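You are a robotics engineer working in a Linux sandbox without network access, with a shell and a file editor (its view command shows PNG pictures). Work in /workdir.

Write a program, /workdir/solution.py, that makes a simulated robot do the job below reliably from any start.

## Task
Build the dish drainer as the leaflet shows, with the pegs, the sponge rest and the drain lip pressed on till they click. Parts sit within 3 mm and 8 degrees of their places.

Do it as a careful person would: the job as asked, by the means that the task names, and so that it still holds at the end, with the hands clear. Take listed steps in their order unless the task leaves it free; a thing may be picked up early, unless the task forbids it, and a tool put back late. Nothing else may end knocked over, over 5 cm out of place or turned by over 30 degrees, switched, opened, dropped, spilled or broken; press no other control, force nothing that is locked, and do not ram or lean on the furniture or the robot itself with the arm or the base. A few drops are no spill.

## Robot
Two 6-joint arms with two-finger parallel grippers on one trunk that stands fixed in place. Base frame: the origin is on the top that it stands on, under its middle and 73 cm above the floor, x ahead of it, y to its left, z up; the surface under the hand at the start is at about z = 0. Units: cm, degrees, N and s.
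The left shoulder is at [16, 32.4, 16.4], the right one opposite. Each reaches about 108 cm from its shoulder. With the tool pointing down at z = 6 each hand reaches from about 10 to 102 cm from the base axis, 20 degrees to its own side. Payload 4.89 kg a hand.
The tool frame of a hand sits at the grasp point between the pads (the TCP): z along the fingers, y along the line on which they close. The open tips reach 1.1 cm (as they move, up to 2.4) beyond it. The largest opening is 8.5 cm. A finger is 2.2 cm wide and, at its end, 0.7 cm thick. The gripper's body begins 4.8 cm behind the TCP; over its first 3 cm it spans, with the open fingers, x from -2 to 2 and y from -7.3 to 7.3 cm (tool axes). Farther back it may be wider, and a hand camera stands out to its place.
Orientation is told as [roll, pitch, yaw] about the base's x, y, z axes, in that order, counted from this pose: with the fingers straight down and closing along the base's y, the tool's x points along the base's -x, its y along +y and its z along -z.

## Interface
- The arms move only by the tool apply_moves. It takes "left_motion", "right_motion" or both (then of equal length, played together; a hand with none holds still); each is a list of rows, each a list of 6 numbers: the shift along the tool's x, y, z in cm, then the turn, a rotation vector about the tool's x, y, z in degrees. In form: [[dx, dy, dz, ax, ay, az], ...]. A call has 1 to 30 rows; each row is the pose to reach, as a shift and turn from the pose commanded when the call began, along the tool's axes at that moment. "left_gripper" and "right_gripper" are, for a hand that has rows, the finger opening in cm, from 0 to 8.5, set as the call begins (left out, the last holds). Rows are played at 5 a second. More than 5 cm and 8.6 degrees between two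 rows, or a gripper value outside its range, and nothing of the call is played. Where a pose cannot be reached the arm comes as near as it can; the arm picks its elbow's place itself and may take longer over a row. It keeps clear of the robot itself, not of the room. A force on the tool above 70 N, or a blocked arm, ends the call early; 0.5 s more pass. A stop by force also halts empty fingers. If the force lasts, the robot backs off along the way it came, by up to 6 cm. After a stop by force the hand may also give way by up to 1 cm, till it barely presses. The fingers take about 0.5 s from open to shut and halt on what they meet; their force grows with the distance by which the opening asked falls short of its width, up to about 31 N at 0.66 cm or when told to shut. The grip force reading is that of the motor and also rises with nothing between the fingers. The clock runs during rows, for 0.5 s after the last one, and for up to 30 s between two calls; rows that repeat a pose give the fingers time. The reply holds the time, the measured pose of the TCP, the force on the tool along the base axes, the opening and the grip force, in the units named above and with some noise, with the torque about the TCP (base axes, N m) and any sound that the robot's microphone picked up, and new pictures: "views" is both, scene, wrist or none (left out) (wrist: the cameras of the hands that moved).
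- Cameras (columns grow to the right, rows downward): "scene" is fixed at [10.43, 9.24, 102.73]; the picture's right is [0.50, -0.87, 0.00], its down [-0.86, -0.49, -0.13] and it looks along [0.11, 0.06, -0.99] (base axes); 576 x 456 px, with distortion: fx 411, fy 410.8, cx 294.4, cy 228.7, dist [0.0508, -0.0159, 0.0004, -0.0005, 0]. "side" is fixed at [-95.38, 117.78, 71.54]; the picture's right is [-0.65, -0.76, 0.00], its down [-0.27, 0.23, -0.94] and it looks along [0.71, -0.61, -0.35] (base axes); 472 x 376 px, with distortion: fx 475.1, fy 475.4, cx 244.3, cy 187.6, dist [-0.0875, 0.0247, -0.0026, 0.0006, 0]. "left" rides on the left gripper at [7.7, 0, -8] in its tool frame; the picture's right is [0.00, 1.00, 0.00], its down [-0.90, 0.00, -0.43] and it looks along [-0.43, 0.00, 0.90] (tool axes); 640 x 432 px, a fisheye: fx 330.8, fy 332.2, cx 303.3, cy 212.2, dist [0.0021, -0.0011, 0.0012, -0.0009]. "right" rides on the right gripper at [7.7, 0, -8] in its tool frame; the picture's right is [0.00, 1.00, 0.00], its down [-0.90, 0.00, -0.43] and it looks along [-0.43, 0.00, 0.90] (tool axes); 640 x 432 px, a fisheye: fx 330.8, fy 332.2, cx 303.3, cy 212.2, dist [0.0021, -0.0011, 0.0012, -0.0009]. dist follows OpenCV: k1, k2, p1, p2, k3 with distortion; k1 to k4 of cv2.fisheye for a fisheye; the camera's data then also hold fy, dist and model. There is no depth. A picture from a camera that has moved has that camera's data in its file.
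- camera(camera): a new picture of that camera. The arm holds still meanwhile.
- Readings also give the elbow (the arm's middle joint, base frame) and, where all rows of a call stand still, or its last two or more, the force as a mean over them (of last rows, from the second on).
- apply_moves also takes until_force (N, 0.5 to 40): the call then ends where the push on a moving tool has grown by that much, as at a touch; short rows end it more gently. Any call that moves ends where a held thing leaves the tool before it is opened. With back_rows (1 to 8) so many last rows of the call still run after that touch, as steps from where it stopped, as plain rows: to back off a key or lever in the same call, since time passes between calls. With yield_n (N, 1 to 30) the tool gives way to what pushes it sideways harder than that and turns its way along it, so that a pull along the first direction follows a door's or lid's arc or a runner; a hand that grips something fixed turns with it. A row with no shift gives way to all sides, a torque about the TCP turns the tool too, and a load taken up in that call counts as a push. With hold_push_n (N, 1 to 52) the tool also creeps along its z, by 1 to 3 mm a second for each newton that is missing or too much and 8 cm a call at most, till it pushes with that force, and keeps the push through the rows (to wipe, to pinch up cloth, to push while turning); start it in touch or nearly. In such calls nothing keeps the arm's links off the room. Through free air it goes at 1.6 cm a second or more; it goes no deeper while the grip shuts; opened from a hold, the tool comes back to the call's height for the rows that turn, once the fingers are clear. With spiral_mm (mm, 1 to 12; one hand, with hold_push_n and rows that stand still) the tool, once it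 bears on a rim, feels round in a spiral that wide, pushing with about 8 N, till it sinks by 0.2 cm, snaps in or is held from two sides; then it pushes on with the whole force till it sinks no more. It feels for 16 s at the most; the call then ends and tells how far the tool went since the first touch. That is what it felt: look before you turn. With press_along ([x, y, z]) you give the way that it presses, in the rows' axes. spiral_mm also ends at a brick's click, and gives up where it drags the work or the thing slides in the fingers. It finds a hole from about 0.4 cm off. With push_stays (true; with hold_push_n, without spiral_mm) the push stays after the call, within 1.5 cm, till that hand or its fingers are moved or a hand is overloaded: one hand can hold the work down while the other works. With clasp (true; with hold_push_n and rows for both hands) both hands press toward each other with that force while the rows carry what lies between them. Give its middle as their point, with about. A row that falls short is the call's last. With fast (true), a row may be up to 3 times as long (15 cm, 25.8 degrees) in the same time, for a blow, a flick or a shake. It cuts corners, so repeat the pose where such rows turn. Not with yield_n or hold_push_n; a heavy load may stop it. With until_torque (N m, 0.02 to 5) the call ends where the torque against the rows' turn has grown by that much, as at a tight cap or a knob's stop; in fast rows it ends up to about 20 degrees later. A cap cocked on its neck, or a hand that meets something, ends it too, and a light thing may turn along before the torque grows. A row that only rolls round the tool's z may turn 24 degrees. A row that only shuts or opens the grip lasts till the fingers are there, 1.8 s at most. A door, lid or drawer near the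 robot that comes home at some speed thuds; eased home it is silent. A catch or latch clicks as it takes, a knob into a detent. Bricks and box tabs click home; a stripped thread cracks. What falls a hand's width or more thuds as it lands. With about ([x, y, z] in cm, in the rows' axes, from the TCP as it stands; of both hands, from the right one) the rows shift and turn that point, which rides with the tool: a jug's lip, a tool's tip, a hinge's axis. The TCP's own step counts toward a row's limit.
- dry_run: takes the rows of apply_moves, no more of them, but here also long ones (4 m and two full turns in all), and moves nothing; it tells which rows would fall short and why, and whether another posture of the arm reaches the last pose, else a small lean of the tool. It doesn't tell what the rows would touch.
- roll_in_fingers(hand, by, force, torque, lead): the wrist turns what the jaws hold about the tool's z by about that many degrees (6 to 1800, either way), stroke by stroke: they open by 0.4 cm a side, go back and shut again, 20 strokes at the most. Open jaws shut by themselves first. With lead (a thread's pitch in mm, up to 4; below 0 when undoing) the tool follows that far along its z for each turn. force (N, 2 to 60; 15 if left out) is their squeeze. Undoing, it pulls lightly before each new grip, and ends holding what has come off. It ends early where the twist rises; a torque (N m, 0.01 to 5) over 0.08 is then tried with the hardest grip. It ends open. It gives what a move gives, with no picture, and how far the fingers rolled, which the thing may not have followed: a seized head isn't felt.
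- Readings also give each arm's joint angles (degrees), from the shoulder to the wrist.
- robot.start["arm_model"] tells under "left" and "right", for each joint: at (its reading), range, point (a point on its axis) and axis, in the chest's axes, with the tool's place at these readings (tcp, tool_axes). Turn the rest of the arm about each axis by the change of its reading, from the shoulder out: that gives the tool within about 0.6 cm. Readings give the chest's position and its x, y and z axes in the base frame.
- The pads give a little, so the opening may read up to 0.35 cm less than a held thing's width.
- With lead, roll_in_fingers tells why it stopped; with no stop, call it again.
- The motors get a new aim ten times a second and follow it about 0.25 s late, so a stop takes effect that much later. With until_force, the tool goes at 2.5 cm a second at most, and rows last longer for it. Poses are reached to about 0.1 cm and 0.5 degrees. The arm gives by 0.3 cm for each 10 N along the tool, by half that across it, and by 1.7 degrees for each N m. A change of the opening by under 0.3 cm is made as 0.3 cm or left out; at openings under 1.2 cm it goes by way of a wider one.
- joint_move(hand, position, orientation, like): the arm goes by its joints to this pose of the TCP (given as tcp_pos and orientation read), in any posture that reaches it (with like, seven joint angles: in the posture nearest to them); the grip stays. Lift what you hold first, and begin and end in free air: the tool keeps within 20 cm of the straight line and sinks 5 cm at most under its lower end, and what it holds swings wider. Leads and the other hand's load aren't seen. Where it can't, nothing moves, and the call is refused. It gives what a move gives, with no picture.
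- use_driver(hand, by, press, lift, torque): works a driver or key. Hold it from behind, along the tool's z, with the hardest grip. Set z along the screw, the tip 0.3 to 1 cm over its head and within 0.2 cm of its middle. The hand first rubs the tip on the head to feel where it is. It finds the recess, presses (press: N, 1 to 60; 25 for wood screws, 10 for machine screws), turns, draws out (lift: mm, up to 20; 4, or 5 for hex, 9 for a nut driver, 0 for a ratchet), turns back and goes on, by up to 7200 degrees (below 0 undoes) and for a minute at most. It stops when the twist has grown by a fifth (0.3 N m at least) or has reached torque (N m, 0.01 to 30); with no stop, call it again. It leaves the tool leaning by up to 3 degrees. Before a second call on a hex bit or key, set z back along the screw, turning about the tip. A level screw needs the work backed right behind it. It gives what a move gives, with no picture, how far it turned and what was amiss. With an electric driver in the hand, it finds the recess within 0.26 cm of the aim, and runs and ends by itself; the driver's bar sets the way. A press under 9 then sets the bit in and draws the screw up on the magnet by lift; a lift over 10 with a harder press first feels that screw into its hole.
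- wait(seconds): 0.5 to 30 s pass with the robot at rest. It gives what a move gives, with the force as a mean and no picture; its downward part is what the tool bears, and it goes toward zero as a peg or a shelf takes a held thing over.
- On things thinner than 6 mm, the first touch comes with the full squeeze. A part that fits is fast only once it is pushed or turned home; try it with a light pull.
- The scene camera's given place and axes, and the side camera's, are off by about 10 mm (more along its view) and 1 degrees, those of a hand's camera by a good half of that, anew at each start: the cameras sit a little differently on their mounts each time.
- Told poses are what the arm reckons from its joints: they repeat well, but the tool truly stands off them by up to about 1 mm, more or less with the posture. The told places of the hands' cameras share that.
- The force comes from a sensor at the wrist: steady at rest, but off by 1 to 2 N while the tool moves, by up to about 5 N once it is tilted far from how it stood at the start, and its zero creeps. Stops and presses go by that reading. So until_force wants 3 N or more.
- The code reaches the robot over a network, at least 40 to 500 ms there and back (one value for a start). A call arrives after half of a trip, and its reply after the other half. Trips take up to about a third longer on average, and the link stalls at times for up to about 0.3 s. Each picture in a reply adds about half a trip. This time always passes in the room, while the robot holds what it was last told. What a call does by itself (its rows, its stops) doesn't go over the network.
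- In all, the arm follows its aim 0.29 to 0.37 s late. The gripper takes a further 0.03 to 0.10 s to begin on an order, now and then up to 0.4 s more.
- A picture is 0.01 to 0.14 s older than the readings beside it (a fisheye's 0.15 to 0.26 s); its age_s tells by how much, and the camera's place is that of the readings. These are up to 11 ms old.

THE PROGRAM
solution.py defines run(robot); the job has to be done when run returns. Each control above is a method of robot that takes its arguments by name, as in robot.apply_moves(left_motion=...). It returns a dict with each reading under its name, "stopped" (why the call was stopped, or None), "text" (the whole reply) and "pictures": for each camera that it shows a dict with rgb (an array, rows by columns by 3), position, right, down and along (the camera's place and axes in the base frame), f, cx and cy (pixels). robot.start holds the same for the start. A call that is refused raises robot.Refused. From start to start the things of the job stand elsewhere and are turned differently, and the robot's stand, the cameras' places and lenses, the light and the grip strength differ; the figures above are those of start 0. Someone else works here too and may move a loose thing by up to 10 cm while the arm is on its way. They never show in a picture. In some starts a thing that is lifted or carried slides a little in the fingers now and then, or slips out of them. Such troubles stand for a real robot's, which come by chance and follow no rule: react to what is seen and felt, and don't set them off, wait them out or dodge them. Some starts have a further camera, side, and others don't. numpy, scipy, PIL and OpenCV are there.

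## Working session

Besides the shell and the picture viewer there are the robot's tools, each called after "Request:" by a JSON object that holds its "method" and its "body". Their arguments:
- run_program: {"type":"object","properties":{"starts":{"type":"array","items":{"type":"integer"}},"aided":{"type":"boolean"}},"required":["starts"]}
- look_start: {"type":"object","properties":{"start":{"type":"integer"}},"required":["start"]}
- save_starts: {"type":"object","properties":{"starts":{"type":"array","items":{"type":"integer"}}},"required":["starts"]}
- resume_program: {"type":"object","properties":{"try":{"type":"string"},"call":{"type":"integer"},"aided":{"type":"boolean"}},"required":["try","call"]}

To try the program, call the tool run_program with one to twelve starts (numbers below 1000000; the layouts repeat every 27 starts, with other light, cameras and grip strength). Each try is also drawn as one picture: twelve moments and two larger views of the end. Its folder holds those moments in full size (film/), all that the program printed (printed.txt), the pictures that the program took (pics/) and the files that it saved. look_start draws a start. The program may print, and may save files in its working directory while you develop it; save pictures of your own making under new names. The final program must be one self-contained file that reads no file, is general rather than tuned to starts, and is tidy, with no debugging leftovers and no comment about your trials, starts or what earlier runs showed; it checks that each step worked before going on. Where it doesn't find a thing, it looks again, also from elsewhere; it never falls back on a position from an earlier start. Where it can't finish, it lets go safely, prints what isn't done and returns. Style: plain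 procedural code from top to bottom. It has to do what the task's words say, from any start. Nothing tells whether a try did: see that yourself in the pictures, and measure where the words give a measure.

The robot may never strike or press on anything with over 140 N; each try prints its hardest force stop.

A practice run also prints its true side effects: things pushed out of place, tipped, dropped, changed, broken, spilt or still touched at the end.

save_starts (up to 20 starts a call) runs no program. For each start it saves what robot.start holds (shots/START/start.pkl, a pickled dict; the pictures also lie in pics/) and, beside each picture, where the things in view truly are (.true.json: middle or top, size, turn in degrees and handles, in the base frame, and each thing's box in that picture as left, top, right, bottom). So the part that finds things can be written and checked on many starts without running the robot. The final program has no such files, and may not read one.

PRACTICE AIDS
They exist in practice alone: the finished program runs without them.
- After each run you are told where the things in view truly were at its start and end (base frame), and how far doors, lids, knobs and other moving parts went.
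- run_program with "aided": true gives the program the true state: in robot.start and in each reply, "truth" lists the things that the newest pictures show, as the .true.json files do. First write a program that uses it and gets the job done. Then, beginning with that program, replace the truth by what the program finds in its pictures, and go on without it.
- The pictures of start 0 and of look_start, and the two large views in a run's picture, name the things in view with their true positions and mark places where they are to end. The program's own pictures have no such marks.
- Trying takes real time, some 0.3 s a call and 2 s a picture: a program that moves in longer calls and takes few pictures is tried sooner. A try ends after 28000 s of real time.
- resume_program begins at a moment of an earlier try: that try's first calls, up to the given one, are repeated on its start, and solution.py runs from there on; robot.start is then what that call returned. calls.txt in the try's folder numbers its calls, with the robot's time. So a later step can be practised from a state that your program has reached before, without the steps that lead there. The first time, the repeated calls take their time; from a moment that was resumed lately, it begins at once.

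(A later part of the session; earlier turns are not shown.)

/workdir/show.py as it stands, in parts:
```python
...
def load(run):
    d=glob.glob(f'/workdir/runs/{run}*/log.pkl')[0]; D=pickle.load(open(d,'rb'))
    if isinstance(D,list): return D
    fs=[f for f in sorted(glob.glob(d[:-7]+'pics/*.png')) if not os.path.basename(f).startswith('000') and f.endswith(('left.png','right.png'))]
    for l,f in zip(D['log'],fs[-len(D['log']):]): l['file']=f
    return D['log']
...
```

```bash
cd /workdir && cat src/f_find.py src/g_job.py
```

```text
# ---------------------------------------------------------------- finding things

# Colour, its height and size; then how far to slide from there, in what steps, how far to turn, in what steps.
SIGNS = {"base": ("pale", 2, 16, 8, 0.5, 360, 3),
         "pack": ("teal", 11.4, 1.8, 6, 0.4, 360, 5), "stand": ("pale", 7, 4, 2.5, 0.3, 180, 8),
         "holder": ("teal", 5.5, 6, 3, 0.3, 90, 6), "lip": ("orange", 0.8, 5, 1.5, 0.25, 360, 8),
         "rest": ("pale", 2.2, 5.5, 2, 0.25, 180, 6)}
FIXTURES = [box(*FEET[hand][:2], 6.5, 6.5, 0, 22) for hand in HANDS] + [box(-2, 0, 6, 4.5, 0, 12)]
# Two rounds of high places for the right hand to look from (mirrored for the left): x, y, z, yaw, pitch.
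LOOKOUTS = ([(37, -15, 50, 0, 28), (36, -5, 48, 0, -25), (37, -42, 50, 0, 28)],
            [(42, -30, 44, -60, 15), (40, 0, 44, 60, 10), (30, -25, 44, 0, -15), (50, -40, 44, 50, 20), (28, -10, 44, 0, 28)])


def ensemble(job, name):
    """The shape of a thing with what stands on it, and its coloured patches."""
    members = [(kind_of(name), np.zeros(3))] + [(kind_of(n), job["things"][n]["pose"][:3, 3]) for n in riders(job, name)]
    model = joined([(SHAPES[kind], offset) for kind, offset in members])
    carrier, above = {"pack": ("peg", 10.1), "stand": ("divider", 2)}.get(name, (kind_of(name), -1))
    points = SHAPES[carrier]["edges"][:, :3]
    patches = [points[points[:, 2] > above] + offset for kind, offset in members if kind == carrier]
    return (dict(model, edges=SHAPES["base"]["edges"]) if name == "base" else model), patches


def veiled(job, view, name):
    """The view, knowing that the robot and the other things hide some of it."""
    others = [other for other in located(job) if name not in (other, job["things"][other]["on"])]
    return dict(view, hidden=view["hidden"] + [(np.eye(4), FIXTURES)]
                + [(place_of(job, other), SHAPES[kind_of(other)]["solids"] or BULK[other] * (other == "leaflet")) for other in others])


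def find(job, name, views):
    """The best match for a thing anywhere in the views, as (merit, pose)."""
    colour, height, size, radius, step, symmetry, turn = SIGNS[name]
    model, patches = ensemble(job, name)
    found = []
    for view in views:
        for seed in seeds(view, colour, height, size)[:3 if size > 10 else 8]:
            for fit, pose in search(view, model, level(*seed[:2], 0), radius, np.arange(0, symmetry, turn), step, keep=2):
                found.append((fit * agreement(view, colour, [moved(pose, patch) for patch in patches]), pose))
    return best_of(found)


def find_leaflet(views):
    """The leaflet stands at the back and faces the robot."""
    found = [match for view in views for y in (-36, -12, 12, 36)
             for match in search(view, SHAPES["leaflet"], level(58, y, 0, -90), 12, np.arange(-30, 31, 2), 0.5, keep=2)]
    return best_of(found)


def recognise(job, names, views, merits):
    """Note where the views show these things more clearly than so far."""
    for name in [name for name in names if merits.get(name, 0) < 0.5]:
        seen = [veiled(job, dict(view, camera=view["tool"] @ job["mounts"][view["hand"]]), name) for view in views]
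        merit, pose = find_leaflet(seen) if name == "leaflet" else find(job, name, seen)
        if merit > merits.get(name, 0.3):
            merits[name], job["things"][name]["pose"] = merit, pose


def first_looks(job):
    """Views of the table that need no swing of the shoulders, as these could brush things near the arms' feet."""
    views = []
    for hand in HANDS:
        heading = heading_of(job, hand)
        for pitch in (0, 28, -25):
            room, way = route(hand, tool_pose(job, hand), stance(hand, heading, 35, 50, pitch), 8.5, [], tool_pose(job, other_hand(hand)))
            if room > 0 and not play(job, hand, way, 8.5):
                views.append(look(job, hand))
    return views


def survey(job, names, views):
    """Look over the table till these things are found, beginning with the given views; returns those that were not."""
    merits = {}
    for spots, hand in [((), None)] + [(spots, hand) for spots in LOOKOUTS for hand in HANDS[::-1]]:
        for x, y, z, yaw, pitch in spots:
            views += look_from(job, hand, [level(x, INWARD[hand] * y, z, INWARD[hand] * yaw) @ frame(turn=Y * pitch) @ DOWN])
        recognise(job, names, views, merits)
        if len(merits) == len(names) and (min(merits.values()) > 0.4 or hand == "left"):
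            break
        views = []
    return [name for name in names if name not in merits]


def find_again(job, name, hand):
    """Look for a thing that is no longer where it was, first nearby."""
    if survey(job, [name], look_around(job, hand, place_of(job, name)[:3, 3] + 3 * Z, 36, [0])):
        raise Trouble(f"the {name} is nowhere to be seen")


def calibrate_camera(job, hand):
    """Look at the base from several sides to learn how the hand's camera really sits; tells whether that worked."""
    base, model, views = place_of(job, "base"), SHAPES["base"], []
    middle = moved(base, (-2, 0, 2))
    for roll, pitch, distance, aside in ((-90, 10, 28, 9), (-25, 25, 35, -9), (-25, 15, 28, 11), (40, 0, 27, -9), (110, 10, 29, 0)):
        ends = [aimed(job, hand, middle, distance + more, roll + turn, pitch + lean) @ frame(Y * aside)
                for more in (0, 5, 12) for lean in (0, -15, 15, -30) for turn in (0, 20, -20)]
        for view in look_from(job, hand, ends):
            view = veiled(job, view, "base")
            fits = [refine([view], model, pose, np.full(6, 1.5), (5, 4, 2.5, 2)) for height in np.arange(-2, 2.1, 0.8)
                    for _, pose in search(view, model, raised(base, height), 3.5, np.arange(-3, 4), 0.25, keep=1)]
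            fit, view["base"] = best_of((support([view], model, pose)[0], pose) for pose in fits)
            views += [view] * int(fit > 0.55)
    if len(views) < 3:
        return False
    mount, base = calibrate(views, job["mounts"][hand], base)
    if min(support([view], model, base)[0] for view in views) < 0.45:
        return False
    job["mounts"][hand], job["things"]["base"]["pose"] = mount, base
    return True


def locate(job, name, view, reach=1.5):
    """Fit a thing near where it was last seen; tells whether it is there. The farther off, the clearer it has to be."""
    view, (model, _), guess = veiled(job, view, name), ensemble(job, name), place_of(job, name)
    nearest = refine([view], model, guess, reaches=(6, 4, 2.5, 2))
    found = search(view, model, guess, reach, np.arange(-8, 9, 2), 0.15, keep=3) + [(support([view], model, nearest)[0], nearest)]
    merit, pose = best_of((fit - min(0.33 + 0.15 * distance_between(guess, pose), 0.48), pose) for fit, pose in found)
    if merit > 0:
        job["things"][name]["pose"] = pose
    return merit > 0


def ribbing(view, pose):
    """How clearly ribs show in the middle of the holder's inner walls at +y and -y."""
    x, z = np.meshgrid(np.arange(-2, 2.01, 0.05), np.arange(6.4, 7.6, 0.05))
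    eye, total = moved(inverse(pose), view["camera"][:3, 3]), 0
    for side in (1, -1):
        wall = moved(pose, np.dstack([x, np.full_like(x, side * 2.38), z]))
        if side * eye[1] < 1.5 and unhidden(view, wall).all():
            profile = np.log(sample(view["image"], project(view, wall)).mean((0, 2)) + 10)[None]
            ripple = np.abs(cv2.GaussianBlur(profile, (0, 0), 1) - cv2.GaussianBlur(profile, (0, 0), 4))[0]
            total += ripple[np.abs(x[0]) < 0.75].mean() - ripple[(np.abs(x[0]) > 0.9) & (np.abs(x[0]) < 1.8)].mean()
    return total


# ---------------------------------------------------------------- planning a step

# Each grip: the closing direction about the part's z, the point between the pads, the part's width there.
GRIPS = {"lip": [(0, (0, 1.5, 1.3), 5.4)],
         "rest": [(0, (0, 0, 1.9), 5.6), (90, (0, 0, 1.9), 7.4)],
         "holder": [(0, (0, 0, 7.2), 5.6), (90, (0, 0, 7.2), 5.6)],
         "divider": [(0, (0, 0, 9.3), 0.4)],
         "hoop": [(0, (0, 0, 8.6), 0.6)],
         "peg": [(turn, (0, 0, 10.8), 1.6) for turn in (90, 60, 120)]}
# Grips that only serve to shift a part to a better spot.
SHIFTING_GRIPS = {"lip": [(90, (x, 0, 1.3), 5.7) for x in (2.3, -2.3)] + [(0, (x, -1, 1.5), 0.3) for x in (2.55, -2.55)],
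                  "rest": [(0, (x, 0, 2.6), 0.25) for x in (2.67, -2.67)] + [(90, (0, y, 2.6), 0.25) for y in (3.57, -3.57)],
                  "holder": []}
# Each seat: how far the part goes in from first touch, the force that presses it home, the turns that leave it alike.
FITS = {"lip": (0.85, 28, (0,)), "rest": (0.85, 28, (0, 180)), "holder": (0.87, 10, (0, 180)),
        "divider": (8.2, 10, (0, 180)), "hoop": (1.45, 10, (0, 180)), "peg": (1.4, 14, range(0, 360, 30))}
SEATS = {"lip": [(-8.7, -9.13, 2)], "rest": [(12.3, -4.5, 2)], "holder": [(12.2, 4.8, 2)], "divider": [(12.2, 4.8, 2.3)],
         "hoop": [(u, 1.5, 0.55) for u, _ in HOOP_HOLES[::2]], "peg": [(u, v, 0.6) for u, v in PEG_HOLES]}
HOVER = 6


def grips(choices, most_lean):
    """The ways to hold a part: the tool's pose in the part's frame, its lean, and the openings."""
    result = []
    for lean in sorted(range(-most_lean, most_lean + 1, 10), key=abs):
        low = 0.4 + 0.9 * np.cos(np.radians(lean)) + 1.1 * abs(np.sin(np.radians(lean)))
        for turn, (x, y, z), width in choices:
            for flip in (90, -90):
                pose = level(x, y, z + max(0, low - 1.3) * (z < 3), turn + flip) @ frame(turn=Y * lean) @ DOWN
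                result.append({"pose": pose @ frame(Z * (0.9 - fingertip(width))), "lean": abs(lean),
                               "width": width, "open": min(width + 1.5, 8.5)})
    return result


def plans(job, name, source, targets, choices):
    """Ways to take a part from the source pose to one of the target poses, the better ones first."""
    parkings = {hand: parking_poses(job, hand) for hand in HANDS}
    swings = {hand: free_headings(job, hand, 0.1) for hand in HANDS}
    for least, most in ((0, 10), (11, 20), (21, 90)):
        for rank in range(max(map(len, parkings.values()))):
            found = [plan for hand in job["hands"] for parked in parkings[other_hand(hand)][rank:rank + 1]
                     for grip in choices if least <= grip["lean"] <= most
                     for plan in placings(job, name, [source] + targets, dict(grip, hand=hand, parked=parked), swings[hand])]
            for plan in sorted(found, key=lambda plan: plan["cost"])[:4]:
                start, end = raised(source @ plan["pose"], HOVER), raised(plan["target"] @ plan["pose"], HOVER + 4)
                room, plan["way"] = route(plan["hand"], start, end, plan["width"], obstacles(job, [name]), plan["parked"])
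                if room > 0:
                    yield plan


def placings(job, name, places, grip, swing):
    """A plan with its cost for each later place to which this grip can take the part from the first."""
    hand, tools = grip["hand"], np.array(places) @ grip["pose"]
    arm = arm_model(hand, tools)
    usable = (arm["slack"] > 0) & (arm["heading"] > swing[0]) & (arm["heading"] < swing[1])
    if not (usable[0] and usable[1:].any()):
        return []
    stack = [raised(tool, height) for tool in tools for height in (0, 2, 4, HOVER, HOVER + 4)]
    rooms = clearance(hand, stack, grip["open"], obstacles(job, [name]), grip["parked"]).reshape(len(tools), -1).min(1)
    rooms, rolls = np.minimum(rooms[0], rooms * usable), arm["roll"]
    reach = np.linalg.norm(tools[:, :3, 3] - FEET[hand], axis=1)
    costs = (grip["lean"] / 10 + grip["width"] / 2 + np.maximum(np.maximum(reach[0], reach) - 60, 0) / 15
             + (abs(rolls[0]) + np.abs(rolls) + np.abs(rolls - rolls[0])) / 350 + 0.3 / (np.abs(rooms) + 0.1))
    return [dict(grip, target=places[k], cost=costs[k]) for k in range(1, len(places)) if rooms[k] >= 0.05]


def choose(job, name, candidates):
    """The first plan that the robot's own dry run passes, with the idle arm put out of its way; or None."""
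    for plan in islice(candidates, 12):
        hand, grip = plan["hand"], place_of(job, name) @ plan["pose"]
        if step_aside(job, other_hand(hand), plan["parked"]):
            way = way_to(job, hand, raised(grip, HOVER), plan["parked"], plan["open"])
            if way and in_reach(job, hand, [way, [grip], plan["way"], [plan["target"] @ plan["pose"]]]):
                return plan
    return None


def seat_poses(job, name, seat):
    return [place_of(job, "base") @ level(*seat, turn) for turn in FITS[kind_of(name)][2]]


def shifting_plans(job, name, spot):
    """Ways to set a part down on a free place from which it can be taken to its seat with an upright hand."""
    source, seats = place_of(job, name), seat_poses(job, name, spot)
    places = np.array([(x, y, 0) for x in range(18, 56, 4) for y in range(-50, 50, 4)], float)
    free = box_gaps(places[:, None] + Z, np.zeros(1), obstacles(job, [name]))
    far = np.min([np.linalg.norm(places - foot, axis=1) for foot in FEET.values()], axis=0)
    usable = (free > 6) & (far > 28)
    costs = np.linalg.norm(places - source[:3, 3], axis=1) - 4 * np.minimum(free, 10)
    for place in places[usable][np.argsort(costs[usable])][:8]:
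        targets = [level(*place, yaw_of(source) + turn) for turn in range(0, 360, 45)]
        targets = [target for target in targets if next(plans(job, name, target, seats, grips(GRIPS[name], 10)), None)]
        if targets:
            yield from islice(plans(job, name, source, targets, grips(GRIPS[name] + SHIFTING_GRIPS[name], 40)), 4)
```

```bash
cd /workdir && cat src/h_steps.py; cat tail.py; cat mk.py
```

```text
# ---------------------------------------------------------------- doing a step

# How far a part may have shifted in the fingers, along and about the tool's axes. Hoop and divider show only their edge.
IN_HAND = {"hoop": (0.003, 0.05, 0.003, 0.7, 0.02, 0.3), "divider": (0.003, 0.05, 0.003, 0.7, 0.02, 0.3),
           "peg": (0.05, 0.05, 0.3, 0.7, 1, 0.1)}
IN_HAND.update(dict.fromkeys(("lip", "rest", "holder"), (0.1, 0.05, 0.2, 1, 3, 0.5)))
# The same for a part in its seat, along and about its own axes.
IN_SEAT = dict.fromkeys(("lip", "rest", "holder", "peg"), (0.1, 0.1, 0.3, 2, 2, 1))
IN_SEAT.update(dict.fromkeys(("hoop", "divider"), (0.05, 0.02, 0.02, 0.1, 2, 0.3)))
# Where a finger can press on the parts that click home.
PRESS_POINTS = {"lip": (0, 1.73, 0.85), "rest": (0, 0, 1.2), "peg": (0, 0, 11.8)}
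PROBES = (0, 0, 0.3, -0.3, 0.6, -0.6, 0.9, -0.9)


def pick(job, name, plan):
    """Take the part and lift it clear."""
    hand, carrier = plan["hand"], carrier_of(job, name)
    travel(job, hand, raised(place_of(job, name) @ plan["pose"], HOVER), plan["open"])
    if not locate(job, carrier, look(job, hand)):
        raise Trouble(f"the {carrier} is not where it was")
    grip = place_of(job, name) @ plan["pose"]
    follow(job, hand, straight(tool_pose(job, hand), raised(grip, HOVER - 1)))
    lowered(job, hand, grip, 6)
    if distance_between(tool_pose(job, hand), grip) > 0.4 or not locate(job, carrier, look(job, hand), 0.3):
        raise Trouble(f"the {name} is not between the fingers")
    set_fingers(job, hand, 0)
    if abs(gap_of(job, hand) - plan["width"]) > 0.25:
        set_fingers(job, hand, plan["open"])
        raise Trouble(f"the grip on the {name} failed")
    offset = as_row(inverse(tool_pose(job, hand)) @ place_of(job, name) @ plan["pose"]) * (1, 0, 1, 0, 1, 0)
    job["held"] = dict(plan, name=name, origin=job["things"][name], pose=frame(offset[:3], offset[3:]) @ inverse(plan["pose"]))
    job["things"][name] = {"on": None, "pose": None}
    glide(job, hand, raised(tool_pose(job, hand), 1.5 + (BULK[carrier][0][1, 2] if carrier != name else 0)))


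def carry(job, place):
    travel(job, job["held"]["hand"], place @ inverse(job["held"]["pose"]))


def release(job, on, pose):
    held, job["held"] = job["held"], None
    job["things"][held["name"]] = {"on": on, "pose": pose}
    set_fingers(job, held["hand"], held["open"])


def measure_held(job, view):
    """Correct the part's pose in the fingers by the picture."""
    held, tool, kind = job["held"], view["tool"], kind_of(job["held"]["name"])
    bare = dict(view, hidden=view["hidden"][:1])
    held["pose"] = inverse(tool) @ refine([bare], SHAPES[kind], tool @ held["pose"], IN_HAND[kind], (6, 4, 2.5, 2), tool)


def align(job, on, seat, height):
    """Look at the held part and the thing that takes it, and bring the part level over its seat."""
    hand = job["held"]["hand"]
    view = look(job, hand)
    measure_held(job, view)
    if not locate(job, on, view):
        raise Trouble(f"the {on} is not where it was")
    glide(job, hand, raised(place_of(job, on) @ seat, height) @ inverse(job["held"]["pose"]), 1.0)


def insert(job, on, seat, depth, force):
    """Carry the held part to its seat on that thing, feel it in and press it home."""
    held, hand = job["held"], job["held"]["hand"]

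    def to_go():
        return (place_of(job, on) @ seat)[:3, 3] - (tool_pose(job, hand) @ held["pose"])[:3, 3]

    def entered():
        return "snap" in job["heard"] or -to_go()[2] < max(depth - 2, 0.5 * depth)

    carry(job, raised(place_of(job, on) @ seat, depth + 1.5))
    job["heard"] = ""
    for probe in PROBES:
        align(job, on, seat, depth + 1)
        aim = frame(to_go() + probe * unit(np.cross(tool_pose(job, hand)[:3, 1], Z))) @ tool_pose(job, hand)
        follow(job, hand, [raised(aim, depth + 0.9)] * 2)
        lowered(job, hand, raised(aim, -0.5))
        if not entered():
            press(job, hand, force, 3, spiral_mm=3)
        if entered():
            break
        rise(job, hand, depth + 1.5 + to_go()[2])
    else:
        raise Trouble(f"the {held['name']} does not go in")
    if not locate(job, on, look(job, hand), 0.3):
        rise(job, hand, depth + 1.5)
        raise Trouble(f"the {on} has moved")
    press(job, hand, force)
    release(job, on, seat)


def set_down(job, place):
    """Put the held part on the table."""
    hand = job["held"]["hand"]
    carry(job, raised(place, 1.5))
    lowered(job, hand, raised(place, -0.5) @ inverse(job["held"]["pose"]))
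    release(job, None, place)
    rise(job, hand, HOVER)


def sitting(job, name, view):
    """How well the picture shows the part in its seat, and its pose there, counted from the seat."""
    view, seat, kind = veiled(job, view, name), place_of(job, name), kind_of(name)
    pose = refine([view], SHAPES[kind], seat, IN_SEAT[kind], (8, 5, 3, 2), seat)
    return support([view], SHAPES[kind], pose)[0], inverse(seat) @ pose


def straighten(job, name, plan):
    """A hoop has play in its holes and may lean once it is let go; closing the fingers on it sets it upright."""
    hand = plan["hand"]
    for _ in range(3):
        fit, pose = sitting(job, name, look(job, hand))
        if tilt_of(pose) < 1.7:
            return
        glide(job, hand, place_of(job, name) @ plan["pose"])
        set_fingers(job, hand, 0)
        set_fingers(job, hand, plan["open"])


def push_home(job, name, plan):
    """Press on a part that has not clicked with the tips of the shut fingers; tells whether it is down."""
    hand, seat = plan["hand"], place_of(job, name)
    point = moved(seat, PRESS_POINTS[kind_of(name)])
    tool = frame(point - (seat @ plan["pose"])[:3, 3]) @ seat @ plan["pose"] @ frame(-Z * fingertip(0))
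    set_fingers(job, hand, 0)
    glide(job, hand, raised(tool, 2.5))
    lowered(job, hand, raised(tool, -0.5))
    press(job, hand, 28)
    down = "snap" in job["heard"] or tool_pose(job, hand)[2, 3] < tool[2, 3] + 0.15 + 0.02 * plan["lean"]
    rise(job, hand, HOVER)
    return down


def shift(job, name, spot):
    """Set the part down on a place from which it can be taken to its seat."""
    plan = choose(job, name, shifting_plans(job, name, spot))
    if plan:
        pick(job, name, plan)
        set_down(job, plan["target"])


def nearer_hand(job, point):
    return min(job["hands"], key=lambda hand: np.linalg.norm(point - FEET[hand]))


def inspect_holder(job):
    """Look into the holder to learn which of its walls bear the ribs."""
    pose = place_of(job, "holder")
    hand = nearer_hand(job, pose[:3, 3])
    out = pose[:3, 3] - FEET[hand]
    facing = (yaw_of(pose) - np.degrees(np.arctan2(out[1], out[0]))) % 90 - 90
    scores = []
    for view in look_around(job, hand, pose[:3, 3] + Z * 7, 17, (facing, facing + 90)):
        if locate(job, "holder", view):
            scores.append([ribbing(view, place_of(job, "holder") @ level(0, 0, 0, turn)) for turn in (0, 90)])
    if not scores or np.max(scores) < 0.012:
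        raise Trouble("the holder's ribs cannot be seen")
    job["things"]["holder"]["pose"] = place_of(job, "holder") @ level(0, 0, 0, 90 * np.sum(scores, 0).argmax())


def seating_plan(job, name, spot):
    choices = grips(GRIPS[kind_of(name)], 20 if name in SHIFTING_GRIPS else 40)
    return choose(job, name, plans(job, name, place_of(job, name), seat_poses(job, name, spot), choices))


def assemble(job, name, spot):
    """Take one part to its seat on the base and see that it sits."""
    kind = kind_of(name)
    if kind == "holder":
        inspect_holder(job)
    plan = seating_plan(job, name, spot)
    if not plan and kind in SHIFTING_GRIPS:
        shift(job, name, spot)
        plan = seating_plan(job, name, spot)
    if not plan:
        raise Trouble(f"there is no way to take the {name}")
    seat = inverse(place_of(job, "base")) @ plan["target"]
    pick(job, name, plan)
    insert(job, "base", seat, *FITS[kind][:2])
    if kind == "hoop":
        straighten(job, name, plan)
    rise(job, plan["hand"], HOVER)
    if kind in PRESS_POINTS and "snap" not in job["heard"] and not push_home(job, name, plan):
        raise Trouble(f"the {name} does not click home")
    sitting(job, name, look(job, plan["hand"]))


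def put_back(job):
    """Return the held part to where it was taken from."""
    held = job["held"]
    on, pose = held["origin"]["on"], held["origin"]["pose"]
    if on:
        insert(job, on, pose, BULK[on][0][1, 2] - pose[2, 3], 8)
        rise(job, held["hand"], HOVER)
    else:
        set_down(job, pose)


def recover(job, name):
    """After a mishap, get back to a state from which the step can be tried anew."""
    hand = min(job["hands"], key=lambda hand: tool_pose(job, hand)[2, 3])
    rise(job, hand, HOVER)
    if job["held"]:
        find_again(job, "base", hand)
        put_back(job)
    elif job["things"][name]["pose"] is None:
        views = look_around(job, hand, job["lost"]["place"][:3, 3] * (1, 1, 0))
        if name not in SIGNS or survey(job, [name], views):
            job["things"][name] = {"on": "base", "pose": level(0, 0, -20)}
    else:
        find_again(job, carrier_of(job, name), hand)


# ---------------------------------------------------------------- the job

PARTS = ("pack", "holder", "rest", "lip", "stand")


def begin(robot):
    job = {"robot": robot, "last": robot.start, "heard": "", "held": None, "lost": None, "margin": 2.0, "hands": HANDS, "mounts": {},
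           "things": {name: {"on": None, "pose": None} for name in ("base", "leaflet") + PARTS}}
    job["things"]["divider"] = {"on": "stand", "pose": level(0, 0, 0.4)}
    for number, x in enumerate(PACK_ROW, 1):
        job["things"][f"hoop {number}"] = {"on": "pack", "pose": level(x, -9, 0.4)}
        job["things"][f"peg {number}"] = {"on": "pack", "pose": level(x, 0, 0.4)}
    for hand in HANDS:
        picture, camera = robot.start["pictures"][hand], np.eye(4)
        camera[:3] = np.array([picture[key] for key in ("right", "down", "along", "position")], float).T
        job["mounts"][hand] = inverse(tool_pose(job, hand)) @ frame(camera[:3, 3], as_row(camera)[3:])
    return job


def take_stock(job):
    """Find what stands tall and the base, learn how the cameras sit, and then find the parts."""
    views = first_looks(job)
    recognise(job, ("pack", "stand"), views, {})
    if "base" in survey(job, ("base", "leaflet"), list(views)):
        raise Trouble("the base is nowhere to be seen")
    job["hands"] = [hand for hand in HANDS[::-1] if calibrate_camera(job, hand)
                    or not survey(job, ["base"], []) and calibrate_camera(job, hand)]
    missing = survey(job, PARTS, views)
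    if missing or not job["hands"]:
        raise Trouble("the kit cannot be made out")
    job["margin"] = 0.5


def build(job):
    for kind in FITS:
        spots = sorted(SEATS[kind], key=lambda spot: -min(np.linalg.norm(moved(place_of(job, "base"), spot) - foot) for foot in FEET.values()))
        for name, spot in zip([name for name in job["things"] if kind_of(name) == kind], spots):
            for attempt in range(3):
                if job["things"][name]["on"] == "base":
                    break
                try:
                    assemble(job, name, spot)
                except Trouble:
                    recover(job, name)


def run(robot):
    job = begin(robot)
    take_stock(job)
    build(job)
    for hand in HANDS:
        park(job, hand)


# ================================================================ DEVELOPMENT TAIL
import pickle, time, base64, traceback, copy
np.set_printoptions(precision=2, suppress=True, linewidth=190)
DEV = {"log": [], "calls": 0, "states": [], "stack": [], "job": None}
STATE = None
DEV["lines"] = []
def P(*a): DEV["lines"].append(f"[{DEV['calls']:3d} {DEV['job']['last']['time_s'] if DEV['job'] else 0:6.1f}] " + " ".join(map(str, a)))
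class Counting:
    def __init__(s, r): s.r = r; s.start = r.start; s.Refused = r.Refused
    def __getattr__(s, n):
        f = getattr(s.r, n)
        def g(**k):
            DEV["calls"] += 1
            r = f(**k)
            if "truth" in r and r["truth"]: DEV["truth"] = r["truth"]
            if n == "dry_run": DEV["dry"] = r["text"]
            if n == "apply_moves":
                h = "left" if "left_motion" in k else "right"
                opts = {a: b for a, b in k.items() if not a.endswith("_motion") and a not in ("views", "press_along")}
                if r["stopped"] or r.get("heard") or "reach" in r["text"] or set(opts) - {h + "_gripper"} or opts.get(h + "_gripper") == 0:
                    P("   ", h[0], opts, "p", r[h + "_tcp_pos"], "F", r.get(h + "_mean force", r[h + "_wrist_force"]), "gap", r[h + "_finger_gap"], "|", (r["stopped"] or "")[:170], "heard " + str(r["heard"]) if r.get("heard") else "", "OUT-OF-REACH" if "out of reach" in r["text"] else "")
            return r
        return g
def snap(job): return copy.deepcopy({k: v for k, v in job.items() if k not in ("robot", "last")})
def wrap(name, before=None, after=None):
    if name not in globals(): return
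    f = globals()[name]
    def g(*a, **k):
        if before: before(*a, **k)
        DEV["stack"].append(name)
        try: r = f(*a, **k)
        except Trouble as e:
            if not hasattr(e, "told"): e.told = 1; P("TROUBLE", DEV.get("part"), "in", name, e)
            raise
        finally: DEV["stack"].pop()
        if after: after(r, *a, **k)
        return r
    globals()[name] = g
def flat(p): return None if p is None else np.r_[p[:3, 3], yaw_of(p), tilt_of(p)]
def after_look(v, job, hand):
    pic = job["last"]["pictures"][hand]
    DEV["log"].append(dict(call=DEV["calls"], tag="/".join(DEV["stack"][-2:]) + " " + DEV.get("part", ""), cam=hand, pic={k: x for k, x in pic.items() if k != "rgb"}, mount=job["mounts"][hand], last={k: x for k, x in job["last"].items() if k not in ("pictures", "text")}, state=snap(job)))
    v["entry"] = DEV["log"][-1]; v["entry"]["truth"] = job["last"].get("truth")
def before_assemble(job, name, *a):
    DEV["part"] = name; DEV["states"].append((DEV["calls"], name, snap(job))); P("=====", name, "cpu %.0f" % time.process_time())
def before_held(job, view): DEV["held0"] = job["held"]["pose"]
def after_held(r, job, view):
    held, r, name = DEV["held0"], job["held"]["pose"], job["held"]["name"]
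    view["entry"].update(held0=held, held=r, name=name)
    P("  held", as_row(r @ inverse(held)), "tip", r[:3, 3] - held[:3, 3], "sup %.2f %d" % support([dict(view, hidden=view["hidden"][:1])], SHAPES[kind_of(name)], view["tool"] @ r))
    if job["last"].get("truth"):
        k = kind_of(name); b = BULK[k][0]; mid = moved(view["tool"] @ held, (b[0] + b[1]) / 2)
        c = [t for t in job["last"]["truth"] if t["name"].endswith(k)]
        if c:
            t = min(c, key=lambda t: np.linalg.norm(t["centre"] - mid)); d = view["tool"][:3, :3].T @ (t["centre"] - mid)
            P("  TRUE-prior (tool axes)", d, "tilt", t["tilt"], "prior tilt %.1f" % tilt_of(view["tool"] @ held), "SLID" if np.abs(d).max() > 0.3 or t["tilt"] > 3 else "")
def after_sitting(r, job, name, view):
    view["entry"].setdefault("located", {})[name] = place_of(job, name) @ r[1]
    P("  sitting", name, "%.2f" % r[0], as_row(r[1]))
CENTRES = {"lip": (0, 0, 0.8), "rest": (0, 0, 1.4), "holder": (0, 0, 4.3), "divider": (0, 0, 5.1), "hoop": (0, 0, 4.45), "peg": (0, 0, 5.9)}
def verdict(job):
    job["last"] = job["robot"].apply_moves(left_motion=[[0] * 6], views="both"); T = job["last"].get("truth")
    if not T: return
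    b = [t for t in T if t["name"] == "drainer base"]
    if not b: return P("END no base in truth")
    B = level(*b[0]["centre"][:2], 0, b[0]["yaw"]); out = []
    for k, spots in SEATS.items():
        for sp in spots:
            m = moved(B, np.add(sp, CENTRES[k])); c = [t for t in T if t["name"].endswith(k)]
            t = min(c, key=lambda t: np.linalg.norm(t["centre"] - m)) if c else None
            out.append(k[:2] + ("?" if t is None else "%.0f" % (10 * np.linalg.norm(t["centre"] - m)) + ("/%d" % t["tilt"] if t["tilt"] > 1 else "")))
    P("END mm", " ".join(out))
def before_locate(job, name, *a): DEV["was"] = job["things"][name]["pose"]
def after_locate(r, job, name, view, *a):
    now = job["things"][name]["pose"]; view["entry"].setdefault("located", {})[name] = now
    P("  locate", name, r, flat(now), "moved", as_row(inverse(DEV["was"]) @ now)[[0, 1, 5]], "sup %.2f %d" % support([veiled(job, view, name)], ensemble(job, name)[0], now))
wrap("look", after=after_look)
wrap("assemble", before_assemble)
wrap("measure_held", before_held, after_held)
wrap("sitting", after=after_sitting)
wrap("in_reach", after=lambda r, *a: r or P("  NOT IN REACH", DEV["dry"][:160]))
wrap("ribbing", after=lambda r, *a: P("  ribs %.0f" % (1000 * r)))
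wrap("locate", before_locate, after_locate)
wrap("find", after=lambda r, job, name, views: P("  find", name, "%.2f" % r[0], flat(r[1])))
wrap("find_leaflet", after=lambda r, views: P("  find leaflet %.2f" % r[0], flat(r[1])))
wrap("calibrate_camera", after=lambda r, job, hand: P("  mount", r, hand, as_row(job["mounts"][hand]), "base", flat(place_of(job, "base"))))
wrap("pick", lambda job, name, plan: P("  pick", name, plan["hand"], "lean", plan["lean"], "w", plan["width"], "cost %.1f" % plan["cost"]))
for n in ("insert", "align", "shift", "travel", "follow", "survey", "inspect_holder", "recover", "straighten", "push_home", "put_back", "first_looks", "look_from"): wrap(n)
exec(open_extra) if (open_extra := globals().get("EXTRA")) else None
_begin = begin
def begin(robot):
    if STATE:
        job = pickle.loads(base64.b64decode(STATE)); job.update(robot=robot, last=robot.start); globals()["take_stock"] = lambda job: None
    else: job = _begin(robot)
    DEV["job"] = job; return job
_run = run
def run(robot):
    try: _run(Counting(robot)); verdict(DEV["job"])
    except Exception: print(traceback.format_exc()[-700:])
    finally:
        P("END cpu %.0f" % time.process_time())
        open("full.txt", "w").write("\n".join(DEV["lines"])); print("\n".join(l[:150] for l in DEV["lines"] if "TROUBLE" in l or "END" in l or "SLID" in l or "blocked" in l))
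        pickle.dump({"log": DEV["log"], "states": DEV["states"]}, open("log.pkl", "wb"))
"""mk.py            -> dev build;  mk.py RUN PART -> dev build resuming at that part;  mk.py final -> clean build"""
import sys,glob,pickle,base64
src=''.join(open(f).read() for f in sorted(glob.glob('/workdir/src/*.py')))
if sys.argv[1:]!=['final']:
    tail=open('/workdir/tail.py').read()
    if len(sys.argv)>2:
        D=pickle.load(open(glob.glob(f'/workdir/runs/{sys.argv[1]}*/log.pkl')[0],'rb'))
        c,n,st=[s for s in D['states'] if s[1]==sys.argv[2]][int(sys.argv[3]) if len(sys.argv)>3 else 0]
        tail=tail.replace('STATE = None',f'STATE = {base64.b64encode(pickle.dumps(st))!r}; DEV["calls"] = {c}'); print('resume at call',c)
    src+=tail
compile(src,'solution.py','exec'); open('/workdir/solution.py','w').write(src)
```

```bash
cd /workdir && ls runs | tail; cat lg.py; cat show.py | head -50; ls runs/017*; nproc; free -g
```

```text
013_start14
013_start2
013_start4
013_start9
014_start9
015_start9
016_start14
017_start0
017_start14
017_start2
import sys,re,glob
t=open(glob.glob(f'/workdir/runs/{sys.argv[1]}*/full.txt')[0]).read().split('\n'); a=int(sys.argv[2]) if len(sys.argv)>2 else 0; b=int(sys.argv[3]) if len(sys.argv)>3 else 9999
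for l in t:
    m=re.match(r'\[ *(\d+) +[\d.]+\] (.*)',l)
    if m and a<=int(m[1])<=b:
        x=m[2]
        x=re.sub(r'stopped in row \d+ \(\w+ hand\): ','',x); x=x.replace('the force on the tool changed by as much as was asked','TOUCH'); x=re.sub(r'; the commanded pose.*?(heard|$)',r' \1',x)
        x=re.sub(r"array\(|[(),'{}]|_gripper|hold_|_n\b|_force|it sank and bears again. or is ",'',x); x=re.sub(r' +',' ',x).replace('[ ','[').replace(' ]',']').replace(' 0. ',' 0 ').replace(' 0.]',' 0]')
        print(m[1],x.strip()[:170])
import sys
from dev import *
def load(run):
    d=glob.glob(f'/workdir/runs/{run}*/log.pkl')[0]; D=pickle.load(open(d,'rb'))
    if isinstance(D,list): return D
    fs=[f for f in sorted(glob.glob(d[:-7]+'pics/*.png')) if not os.path.basename(f).startswith('000') and f.endswith(('left.png','right.png'))]
    for l,f in zip(D['log'],fs[-len(D['log']):]): l['file']=f
    return D['log']
def tool_of(last,h):
    T=frame(last[h+'_tcp_pos']); T[:3,:3]=Rotation.from_euler('xyz',last[h+'_orientation'],degrees=True).as_matrix(); return T@DOWN
NOMINAL=frame((7.7,0,-8)); NOMINAL[:3,:3]=unit(np.array([[0,1,0],[-.9023,0,-.4311],[-.4311,0,.9023]])).T
def mk(l,mount=None):
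    pic=l['pic'] if 'rgb' in l['pic'] else dict(l['pic'],rgb=cv2.imread(l['file'])[...,::-1])
    v=make_view(pic,tool_of(l['last'],l['cam']),l.get('mount',NOMINAL) if mount is None else mount); v['hand']=l['cam']
    v['hidden']=[(v['tool'],gripper_solids(np.clip(l['last'][l['cam']+'_finger_gap'],0,8.5)))]; return v
def items(l,v):
    job=l['state']; out=[]
    for n,p in l.get('located',{}).items(): out.append((ensemble(job,n)[0],p))
    if l.get('held') is not None: out.append((SHAPES[kind_of(l['name'])],v['tool']@l['held']))
    elif 'held0' in l: out.append((SHAPES[kind_of(l['name'])],v['tool']@l['held0']))
    return out
if __name__=='__main__':
    L=load(sys.argv[1])
    if len(sys.argv)==2:
        print('; '.join(f"{l['call']} {l['tag']}" for l in L)); sys.exit()
    calls=eval(sys.argv[2]); cols=int(sys.argv[3]); mode=sys.argv[4] if len(sys.argv)>4 else 'full'
    S=[l for l in L if l['call'] in calls]; ims=[]
    for l in S:
        v=mk(l); size=1200//cols
        if mode=='full': ims.append(draw(v,items(l,v),size=size,full=True))
        elif mode=='fit': ims.append(draw(v,items(l,v)[-1:],size=size,pad=35))
        else:
            x0,y0,x1,y1=eval(mode); ims.append(cv2.resize((255*(cv2.imread(l['file'])[y0:y1,x0:x1]/255.)**.7).astype(np.uint8),None,fx=size/(x1-x0),fy=size/(x1-x0),interpolation=cv2.INTER_CUBIC))
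    mont(ims,'v/a.png',cols,1,[f"{l['call']} {l['tag']}" for l in S])
runs/017_start0:
calls.txt
film
film.png
full.txt
log.pkl
pics
printed.txt
solution.py

runs/017_start14:
calls.txt
film
film.png
full.txt
log.pkl
pics
printed.txt
solution.py

runs/017_start2:
calls.txt
film
film.png
full.txt
log.pkl
pics
printed.txt
solution.py
2
               total        used        free      shared  buff/cache   available
Mem:               3           0           3           0           0           3
Swap:              0           0           0
```

```bash
cd /workdir && python lg.py 017_start14 | cut -c1-230 | grep -v "^[0-9]* \(l\|r\) " | head -120; tail -5 runs/017_start14/calls.txt | cut -c1-400
```

```text
12 find pack 0.58 [24.95 28.76 0 -72.8 0]
12 find stand 0.44 [41.76 -36.23 0 55.66 0]
12 find base 0.84 [17.89 -2.94 0 81.96 0]
12 find leaflet 0.88 [56.49 -4.3 0 -90.26 0]
23 mount True right [7.14 0.07 -8.07 -19.91 -20.22 87.81] base [18.26 -3.67 0 82.15 0]
35 mount True left [7.26 -0.03 -7.99 -19.86 -20.51 88.47] base [18.3 -3.67 0 81.92 0]
35 find pack 0.60 [25.39 28.12 0 -72.93 0]
35 find holder 0.76 [28.66 -26.68 0 51.17 0]
35 find rest 0.71 [36.7 -6.59 0 85.58 0]
35 find lip 0.71 [24.36 -38.21 0 179.75 0]
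35 find stand 0.44 [41.96 -37.36 0 55.22 0]
35 ===== lip cpu 123
37 pick lip left lean 20 w 5.4 cost 7.5
39 locate lip True [24.35 -38.24 0 179.07 0] moved [0.01 0.02 -0.68] sup 0.78 150
42 locate lip True [24.31 -38.23 0 179.04 0] moved [0.04 -0.01 -0.03] sup 0.80 152
46 held [-0.02 0.04 0.04 -0.09 -0.04 -0.12] tip [-0.02 0.04 0.04] sup 0.83 144
46 TRUE-prior tool axes [-0.01 -0.02 -0.04] tilt 0 prior tilt 0.2
46 locate base True [18.3 -3.65 0 81.94 0] moved [0.03 0.01 0.02] sup 0.91 121
50 locate base True [18.33 -3.64 0 81.99 0] moved [0.01 -0.03 0.04] sup 0.83 102
54 sitting lip 0.83 [0.01 -0.08 0.01 -0.02 0.1 -0.03]
54 ===== rest cpu 125
56 pick rest left lean 0 w 5.6 cost 3.2
58 locate rest True [36.71 -6.48 0 85.79 0] moved [0.12 0.01 0.21] sup 0.66 124
61 locate rest True [36.69 -6.49 0 85.66 0] moved [-0.01 0.01 -0.13] sup 0.47 124
65 held [-0.08 0.04 0.03 -0.13 -1.83 0.29] tip [-0.17 0.04 0.03] sup 0.45 117
65 TRUE-prior tool axes [-0. -0.05 0.01] tilt 0 prior tilt 0.3
65 locate base True [18.27 -3.63 0 81.93 0] moved [-0. 0.06 -0.06] sup 0.87 83
69 locate base True [18.27 -3.62 0 81.98 0] moved [0. -0.01 0.05] sup 0.77 79
73 sitting rest 0.83 [-0.06 -0.04 -0.14 -0.03 -0.5 0.09]
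73 ===== holder cpu 126
78 locate holder True [28.92 -26.39 0 51.49 0] moved [0.39 -0.02 0.32] sup 0.75 139
78 ribs -2
78 ribs 90
78 locate holder True [28.82 -26.33 0 51.58 0] moved [-0.01 0.11 0.09] sup 0.79 142
78 ribs -5
78 ribs 41
79 pick holder right lean 0 w 5.6 cost 3.2
81 locate holder True [28.92 -26.43 0 141.64 0] moved [-0.13 0.01 0.06] sup 0.82 177
84 locate holder True [28.96 -26.41 0 141.52 0] moved [-0.02 -0.04 -0.12] sup 0.60 177
88 held [-0.05 0.04 0.02 0.08 -0.32 0.2] tip [-0.09 0.03 0.02] sup 0.68 170
88 TRUE-prior tool axes [0.09 0.05 -0.] tilt 1 prior tilt 0.4
88 locate base True [18.27 -3.62 0 82.21 0] moved [0. 0.01 0.22] sup 0.84 51
92 locate base True [18.24 -3.61 0 82.17 0] moved [0. 0.03 -0.04] sup 0.83 49
96 sitting holder 0.82 [-0.03 0.07 -0.01 0.44 -0.06 0.17]
96 ===== divider cpu 128
97 pick divider right lean 0 w 0.4 cost 1.6
99 locate stand True [42.3 -37.59 0 56.26 0] moved [0.01 -0.41 1.04] sup 0.71 124
102 locate stand True [42.27 -37.59 0 54.56 0] moved [-0.03 0.03 -1.7] sup 0.70 119
106 held [0. 0.07 -0. 0.76 0 0.32] tip [0. -0.07 -0.] sup 0.88 106
106 TRUE-prior tool axes [-0.02 -0.11 -0.] tilt 1 prior tilt 0.3
106 locate base True [18.25 -3.64 0 82.17 0] moved [-0.02 -0.02 0] sup 0.87 199
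110 locate base True [18.33 -3.6 0 82.18 0] moved [0.04 -0.08 0.01] sup 0.90 144
114 sitting divider 0.74 [-0.01 0 0. -0. 0.34 0.11]
114 ===== hoop 1 cpu 129
116 NOT IN REACH right hand would fall short: row 9 10 11 12 13 14 15 16 17 18 row 9: joint 6 at its end 1 is at the shoulder; short by 0.6 cm and 82.0 degrees; anot
117 NOT IN REACH right hand would fall short: row 9 10 11 12 13 14 15 row 9: joint 6 at its end 1 is at the shoulder; short by 0.6 cm and 82.0 degrees; another posture
118 NOT IN REACH right hand would fall short: row 9 10 11 12 13 14 15 16 17 18 row 9: joint 6 at its end 1 is at the shoulder; short by 0.6 cm and 79.0 degrees; anot
119 NOT IN REACH right hand would fall short: row 9 10 11 12 13 14 15 row 9: joint 6 at its end 1 is at the shoulder; short by 0.6 cm and 79.0 degrees; another posture
121 pick hoop 1 right lean 0 w 0.6 cost 1.8
123 locate pack True [25.41 28.06 0 -72.58 0] moved [0.06 0.01 0.35] sup 0.66 398
126 locate pack True [25.41 28.08 0 -72.55 0] moved [-0.02 0.01 0.03] sup 0.69 316
130 held [0. 0.05 -0. -0.24 0 -0.1] tip [0. 0.09 -0.] sup 0.58 53
130 TRUE-prior tool axes [0.08 0.03 -0.02] tilt 0 prior tilt 0.2
130 locate base True [18.3 -3.63 0 82.17 0] moved [-0.03 0.03 -0.01] sup 0.92 165
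134 locate base True [18.32 -3.6 0 82.19 0] moved [0.03 -0.02 0.02] sup 0.89 158
137 sitting hoop 1 0.51 [0.04 -0. -0. 0.01 0 0.08]
139 sitting hoop 1 0.72 [0.03 -0. -0. -0. 0.53 -0.16]
139 ===== hoop 2 cpu 131
141 NOT IN REACH left hand would fall short: row 11 row 11: the arm would meet the robots body; short by 2.5 cm and 0.0 degrees; another posture of the arm reaches the last p
142 NOT IN REACH left hand would fall short: row 11 row 11: the arm would meet the robots body; short by 2.5 cm and 0.0 degrees; another posture of the arm reaches the last p
144 NOT IN REACH left hand would fall short: row 11 row 11: the arm would meet the robots body; short by 2.5 cm and 0.0 degrees; another posture of the arm reaches the last p
145 NOT IN REACH left hand would fall short: row 11 row 11: the arm would meet the robots body; short by 2.5 cm and 0.0 degrees; another posture of the arm reaches the last p
148 NOT IN REACH left hand would fall short: row 12 row 12: the arm would meet the robots body; short by 2.5 cm and 0.0 degrees; another posture of the arm reaches the last p
149 pick hoop 2 right lean 10 w 0.6 cost 3.0
151 END cpu 137
146 363.1 s apply_moves
147 368.2 s apply_moves
148 368.3 s dry_run
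149 369.7 s dry_run
150 377.3 s apply_moves
```

```bash
cd /workdir && grep -n "NOT IN\|\[1[45][0-9] " runs/017_start14/full.txt | cut -c1-330 | tail -24; python - <<'E'
import pickle,numpy as np
D=pickle.load(open('/workdir/runs/017_start14/log.pkl','rb'))
for l in D['log']:
    if l['call']>105: print(l['call'],l['tag'],l['last']['right_tcp_pos'],l['last']['right_orientation'],l['last']['right_joint angles'],l['last']['left_joint angles'])
E
python - <<'E'
import pickle
s=pickle.load(open('/workdir/shots/0/start.pkl','rb'))
print(s['arm_model']['right'])
E
```

```text
71:[116  315.4]   NOT IN REACH right hand would fall short: row 9, 10, 11, 12, 13, 14, 15, 16, 17, 18 (row 9: joint 6 at its end (1 is at the shoulder); short by 0.6 cm and 82.0 degrees; anot
72:[117  315.4]   NOT IN REACH right hand would fall short: row 9, 10, 11, 12, 13, 14, 15 (row 9: joint 6 at its end (1 is at the shoulder); short by 0.6 cm and 82.0 degrees; another posture 
73:[118  315.4]   NOT IN REACH right hand would fall short: row 9, 10, 11, 12, 13, 14, 15, 16, 17, 18 (row 9: joint 6 at its end (1 is at the shoulder); short by 0.6 cm and 79.0 degrees; anot
74:[119  315.4]   NOT IN REACH right hand would fall short: row 9, 10, 11, 12, 13, 14, 15 (row 9: joint 6 at its end (1 is at the shoulder); short by 0.6 cm and 79.0 degrees; another posture 
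89:[141  357.2]   NOT IN REACH left hand would fall short: row 11 (row 11: the arm would meet the robot's body; short by 2.5 cm and 0.0 degrees; another posture of the arm reaches the last po
90:[142  357.2]   NOT IN REACH left hand would fall short: row 11 (row 11: the arm would meet the robot's body; short by 2.5 cm and 0.0 degrees; another posture of the arm reaches the last po
91:[144  360.0]   NOT IN REACH left hand would fall short: row 11 (row 11: the arm would meet the robot's body; short by 2.5 cm and 0.0 degrees; another posture of the arm reaches the last po
92:[145  360.0]   NOT IN REACH left hand would fall short: row 11 (row 11: the arm would meet the robot's body; short by 2.5 cm and 0.0 degrees; another posture of the arm reaches the last po
93:[148  368.2]   NOT IN REACH left hand would fall short: row 12 (row 12: the arm would meet the robot's body; short by 2.5 cm and 0.0 degrees; another posture of the arm reaches the last po
94:[149  368.2]   pick hoop 2 right lean 10 w 0.6 cost 3.0
95:[150  368.2]     r {'right_gripper': 2.1} p [16.57, 15.56, 24.37] F [0.1, -0.1, 0.5] gap 2.08 |   OUT-OF-REACH
96:[151  377.3] END cpu 137
106 insert/align divider [15.33, 9.21, 22.78] [0.0, -0.4, -8.2] [64.9, 3.9, 0.0, 103.7, 107.7, 90.4, 73.1] [-1.0, -26.9, 0.0, 75.6, 48.5, 90.1, -0.2]
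110 assemble/insert divider [15.23, 9.1, 13.3] [0.9, -0.2, -7.5] [64.8, 9.1, 0.0, 113.4, 123.3, 89.9, 72.3] [-1.0, -26.9, 0.0, 75.6, 48.5, 90.1, -0.2]
114 assemble divider [15.21, 9.08, 18.88] [0.8, -0.1, -7.5] [64.8, 5.2, 0.0, 108.5, 114.6, 89.9, 72.3] [-1.0, -26.9, 0.0, 75.6, 48.5, 90.1, -0.2]
123 assemble/pick hoop 1 [15.22, 30.62, 16.59] [0.0, 0.0, 17.0] [72.2, 34.7, 0.0, 70.8, 105.5, 90.0, 55.2] [55.0, -27.0, 0.0, 75.5, 48.5, 90.1, 0.2]
126 assemble/pick hoop 1 [15.29, 30.47, 10.54] [0.0, 0.0, 17.5] [72.1, 37.4, 0.0, 75.8, 113.2, 90.0, 54.6] [55.0, -27.0, 0.0, 75.5, 48.5, 90.1, 0.2]
130 insert/align hoop 1 [16.33, -6.93, 13.68] [-0.2, 0.0, -7.9] [52.2, -13.2, 0.0, 133.6, 120.3, 90.1, 60.1] [55.0, -27.0, 0.0, 75.5, 48.5, 90.1, 0.2]
134 assemble/insert hoop 1 [16.38, -6.99, 10.7] [-0.1, -0.1, -7.9] [52.1, -10.1, 0.0, 136.6, 126.4, 90.1, 60.0] [55.0, -27.0, 0.0, 75.5, 48.5, 90.1, 0.2]
137 assemble/straighten hoop 1 [16.38, -6.93, 10.69] [-0.2, -0.1, -7.9] [52.1, -10.0, 0.0, 136.6, 126.4, 90.2, 60.1] [55.0, -27.0, 0.0, 75.5, 48.5, 90.1, 0.2]
139 assemble hoop 1 [16.37, -7.06, 16.34] [-0.2, -0.1, -7.9] [52.0, -15.7, 0.0, 131.0, 115.2, 90.2, 60.0] [55.0, -27.0, 0.0, 75.5, 48.5, 90.1, 0.2]
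{'at': [38.94, 5.16, 0.0, 86.81, 91.98, 90.0, 38.94], 'range': [[-170.0, 170.0], [-95.0, 112.0], [0.0, 0.0], [2.0, 164.0], [-66.0, 273.0], [-170.0, 170.0], [-175.0, 175.0]], 'point': [[6.0, -42.0, 0.0], [-2.67, -31.27, 0.0], [-2.67, -31.27, 0.0], [8.53, -39.05, 42.33], [39.0, -14.43, 40.99], [31.02, -4.55, 40.99], [38.8, 1.73, 30.99]], 'axis': [[0.0, 0.0, 1.0], [-0.6285, 0.7778, 0.0], [0.0, 0.0, 0.0], [-0.6285, 0.7778, 0.0], [0.6285, -0.7778, 0.0], [-0.7778, -0.6285, -0.0003], [0.0002, 0.0001, -1.0]], 'slides': [False, False, False, False, False, False, False], 'tcp': [38.81, 1.73, 16.78], 'tool_axes': [[-1.0, 0.0, -0.0002], [0.0, 1.0, 0.0001], [0.0002, 0.0001, -1.0]]}
```

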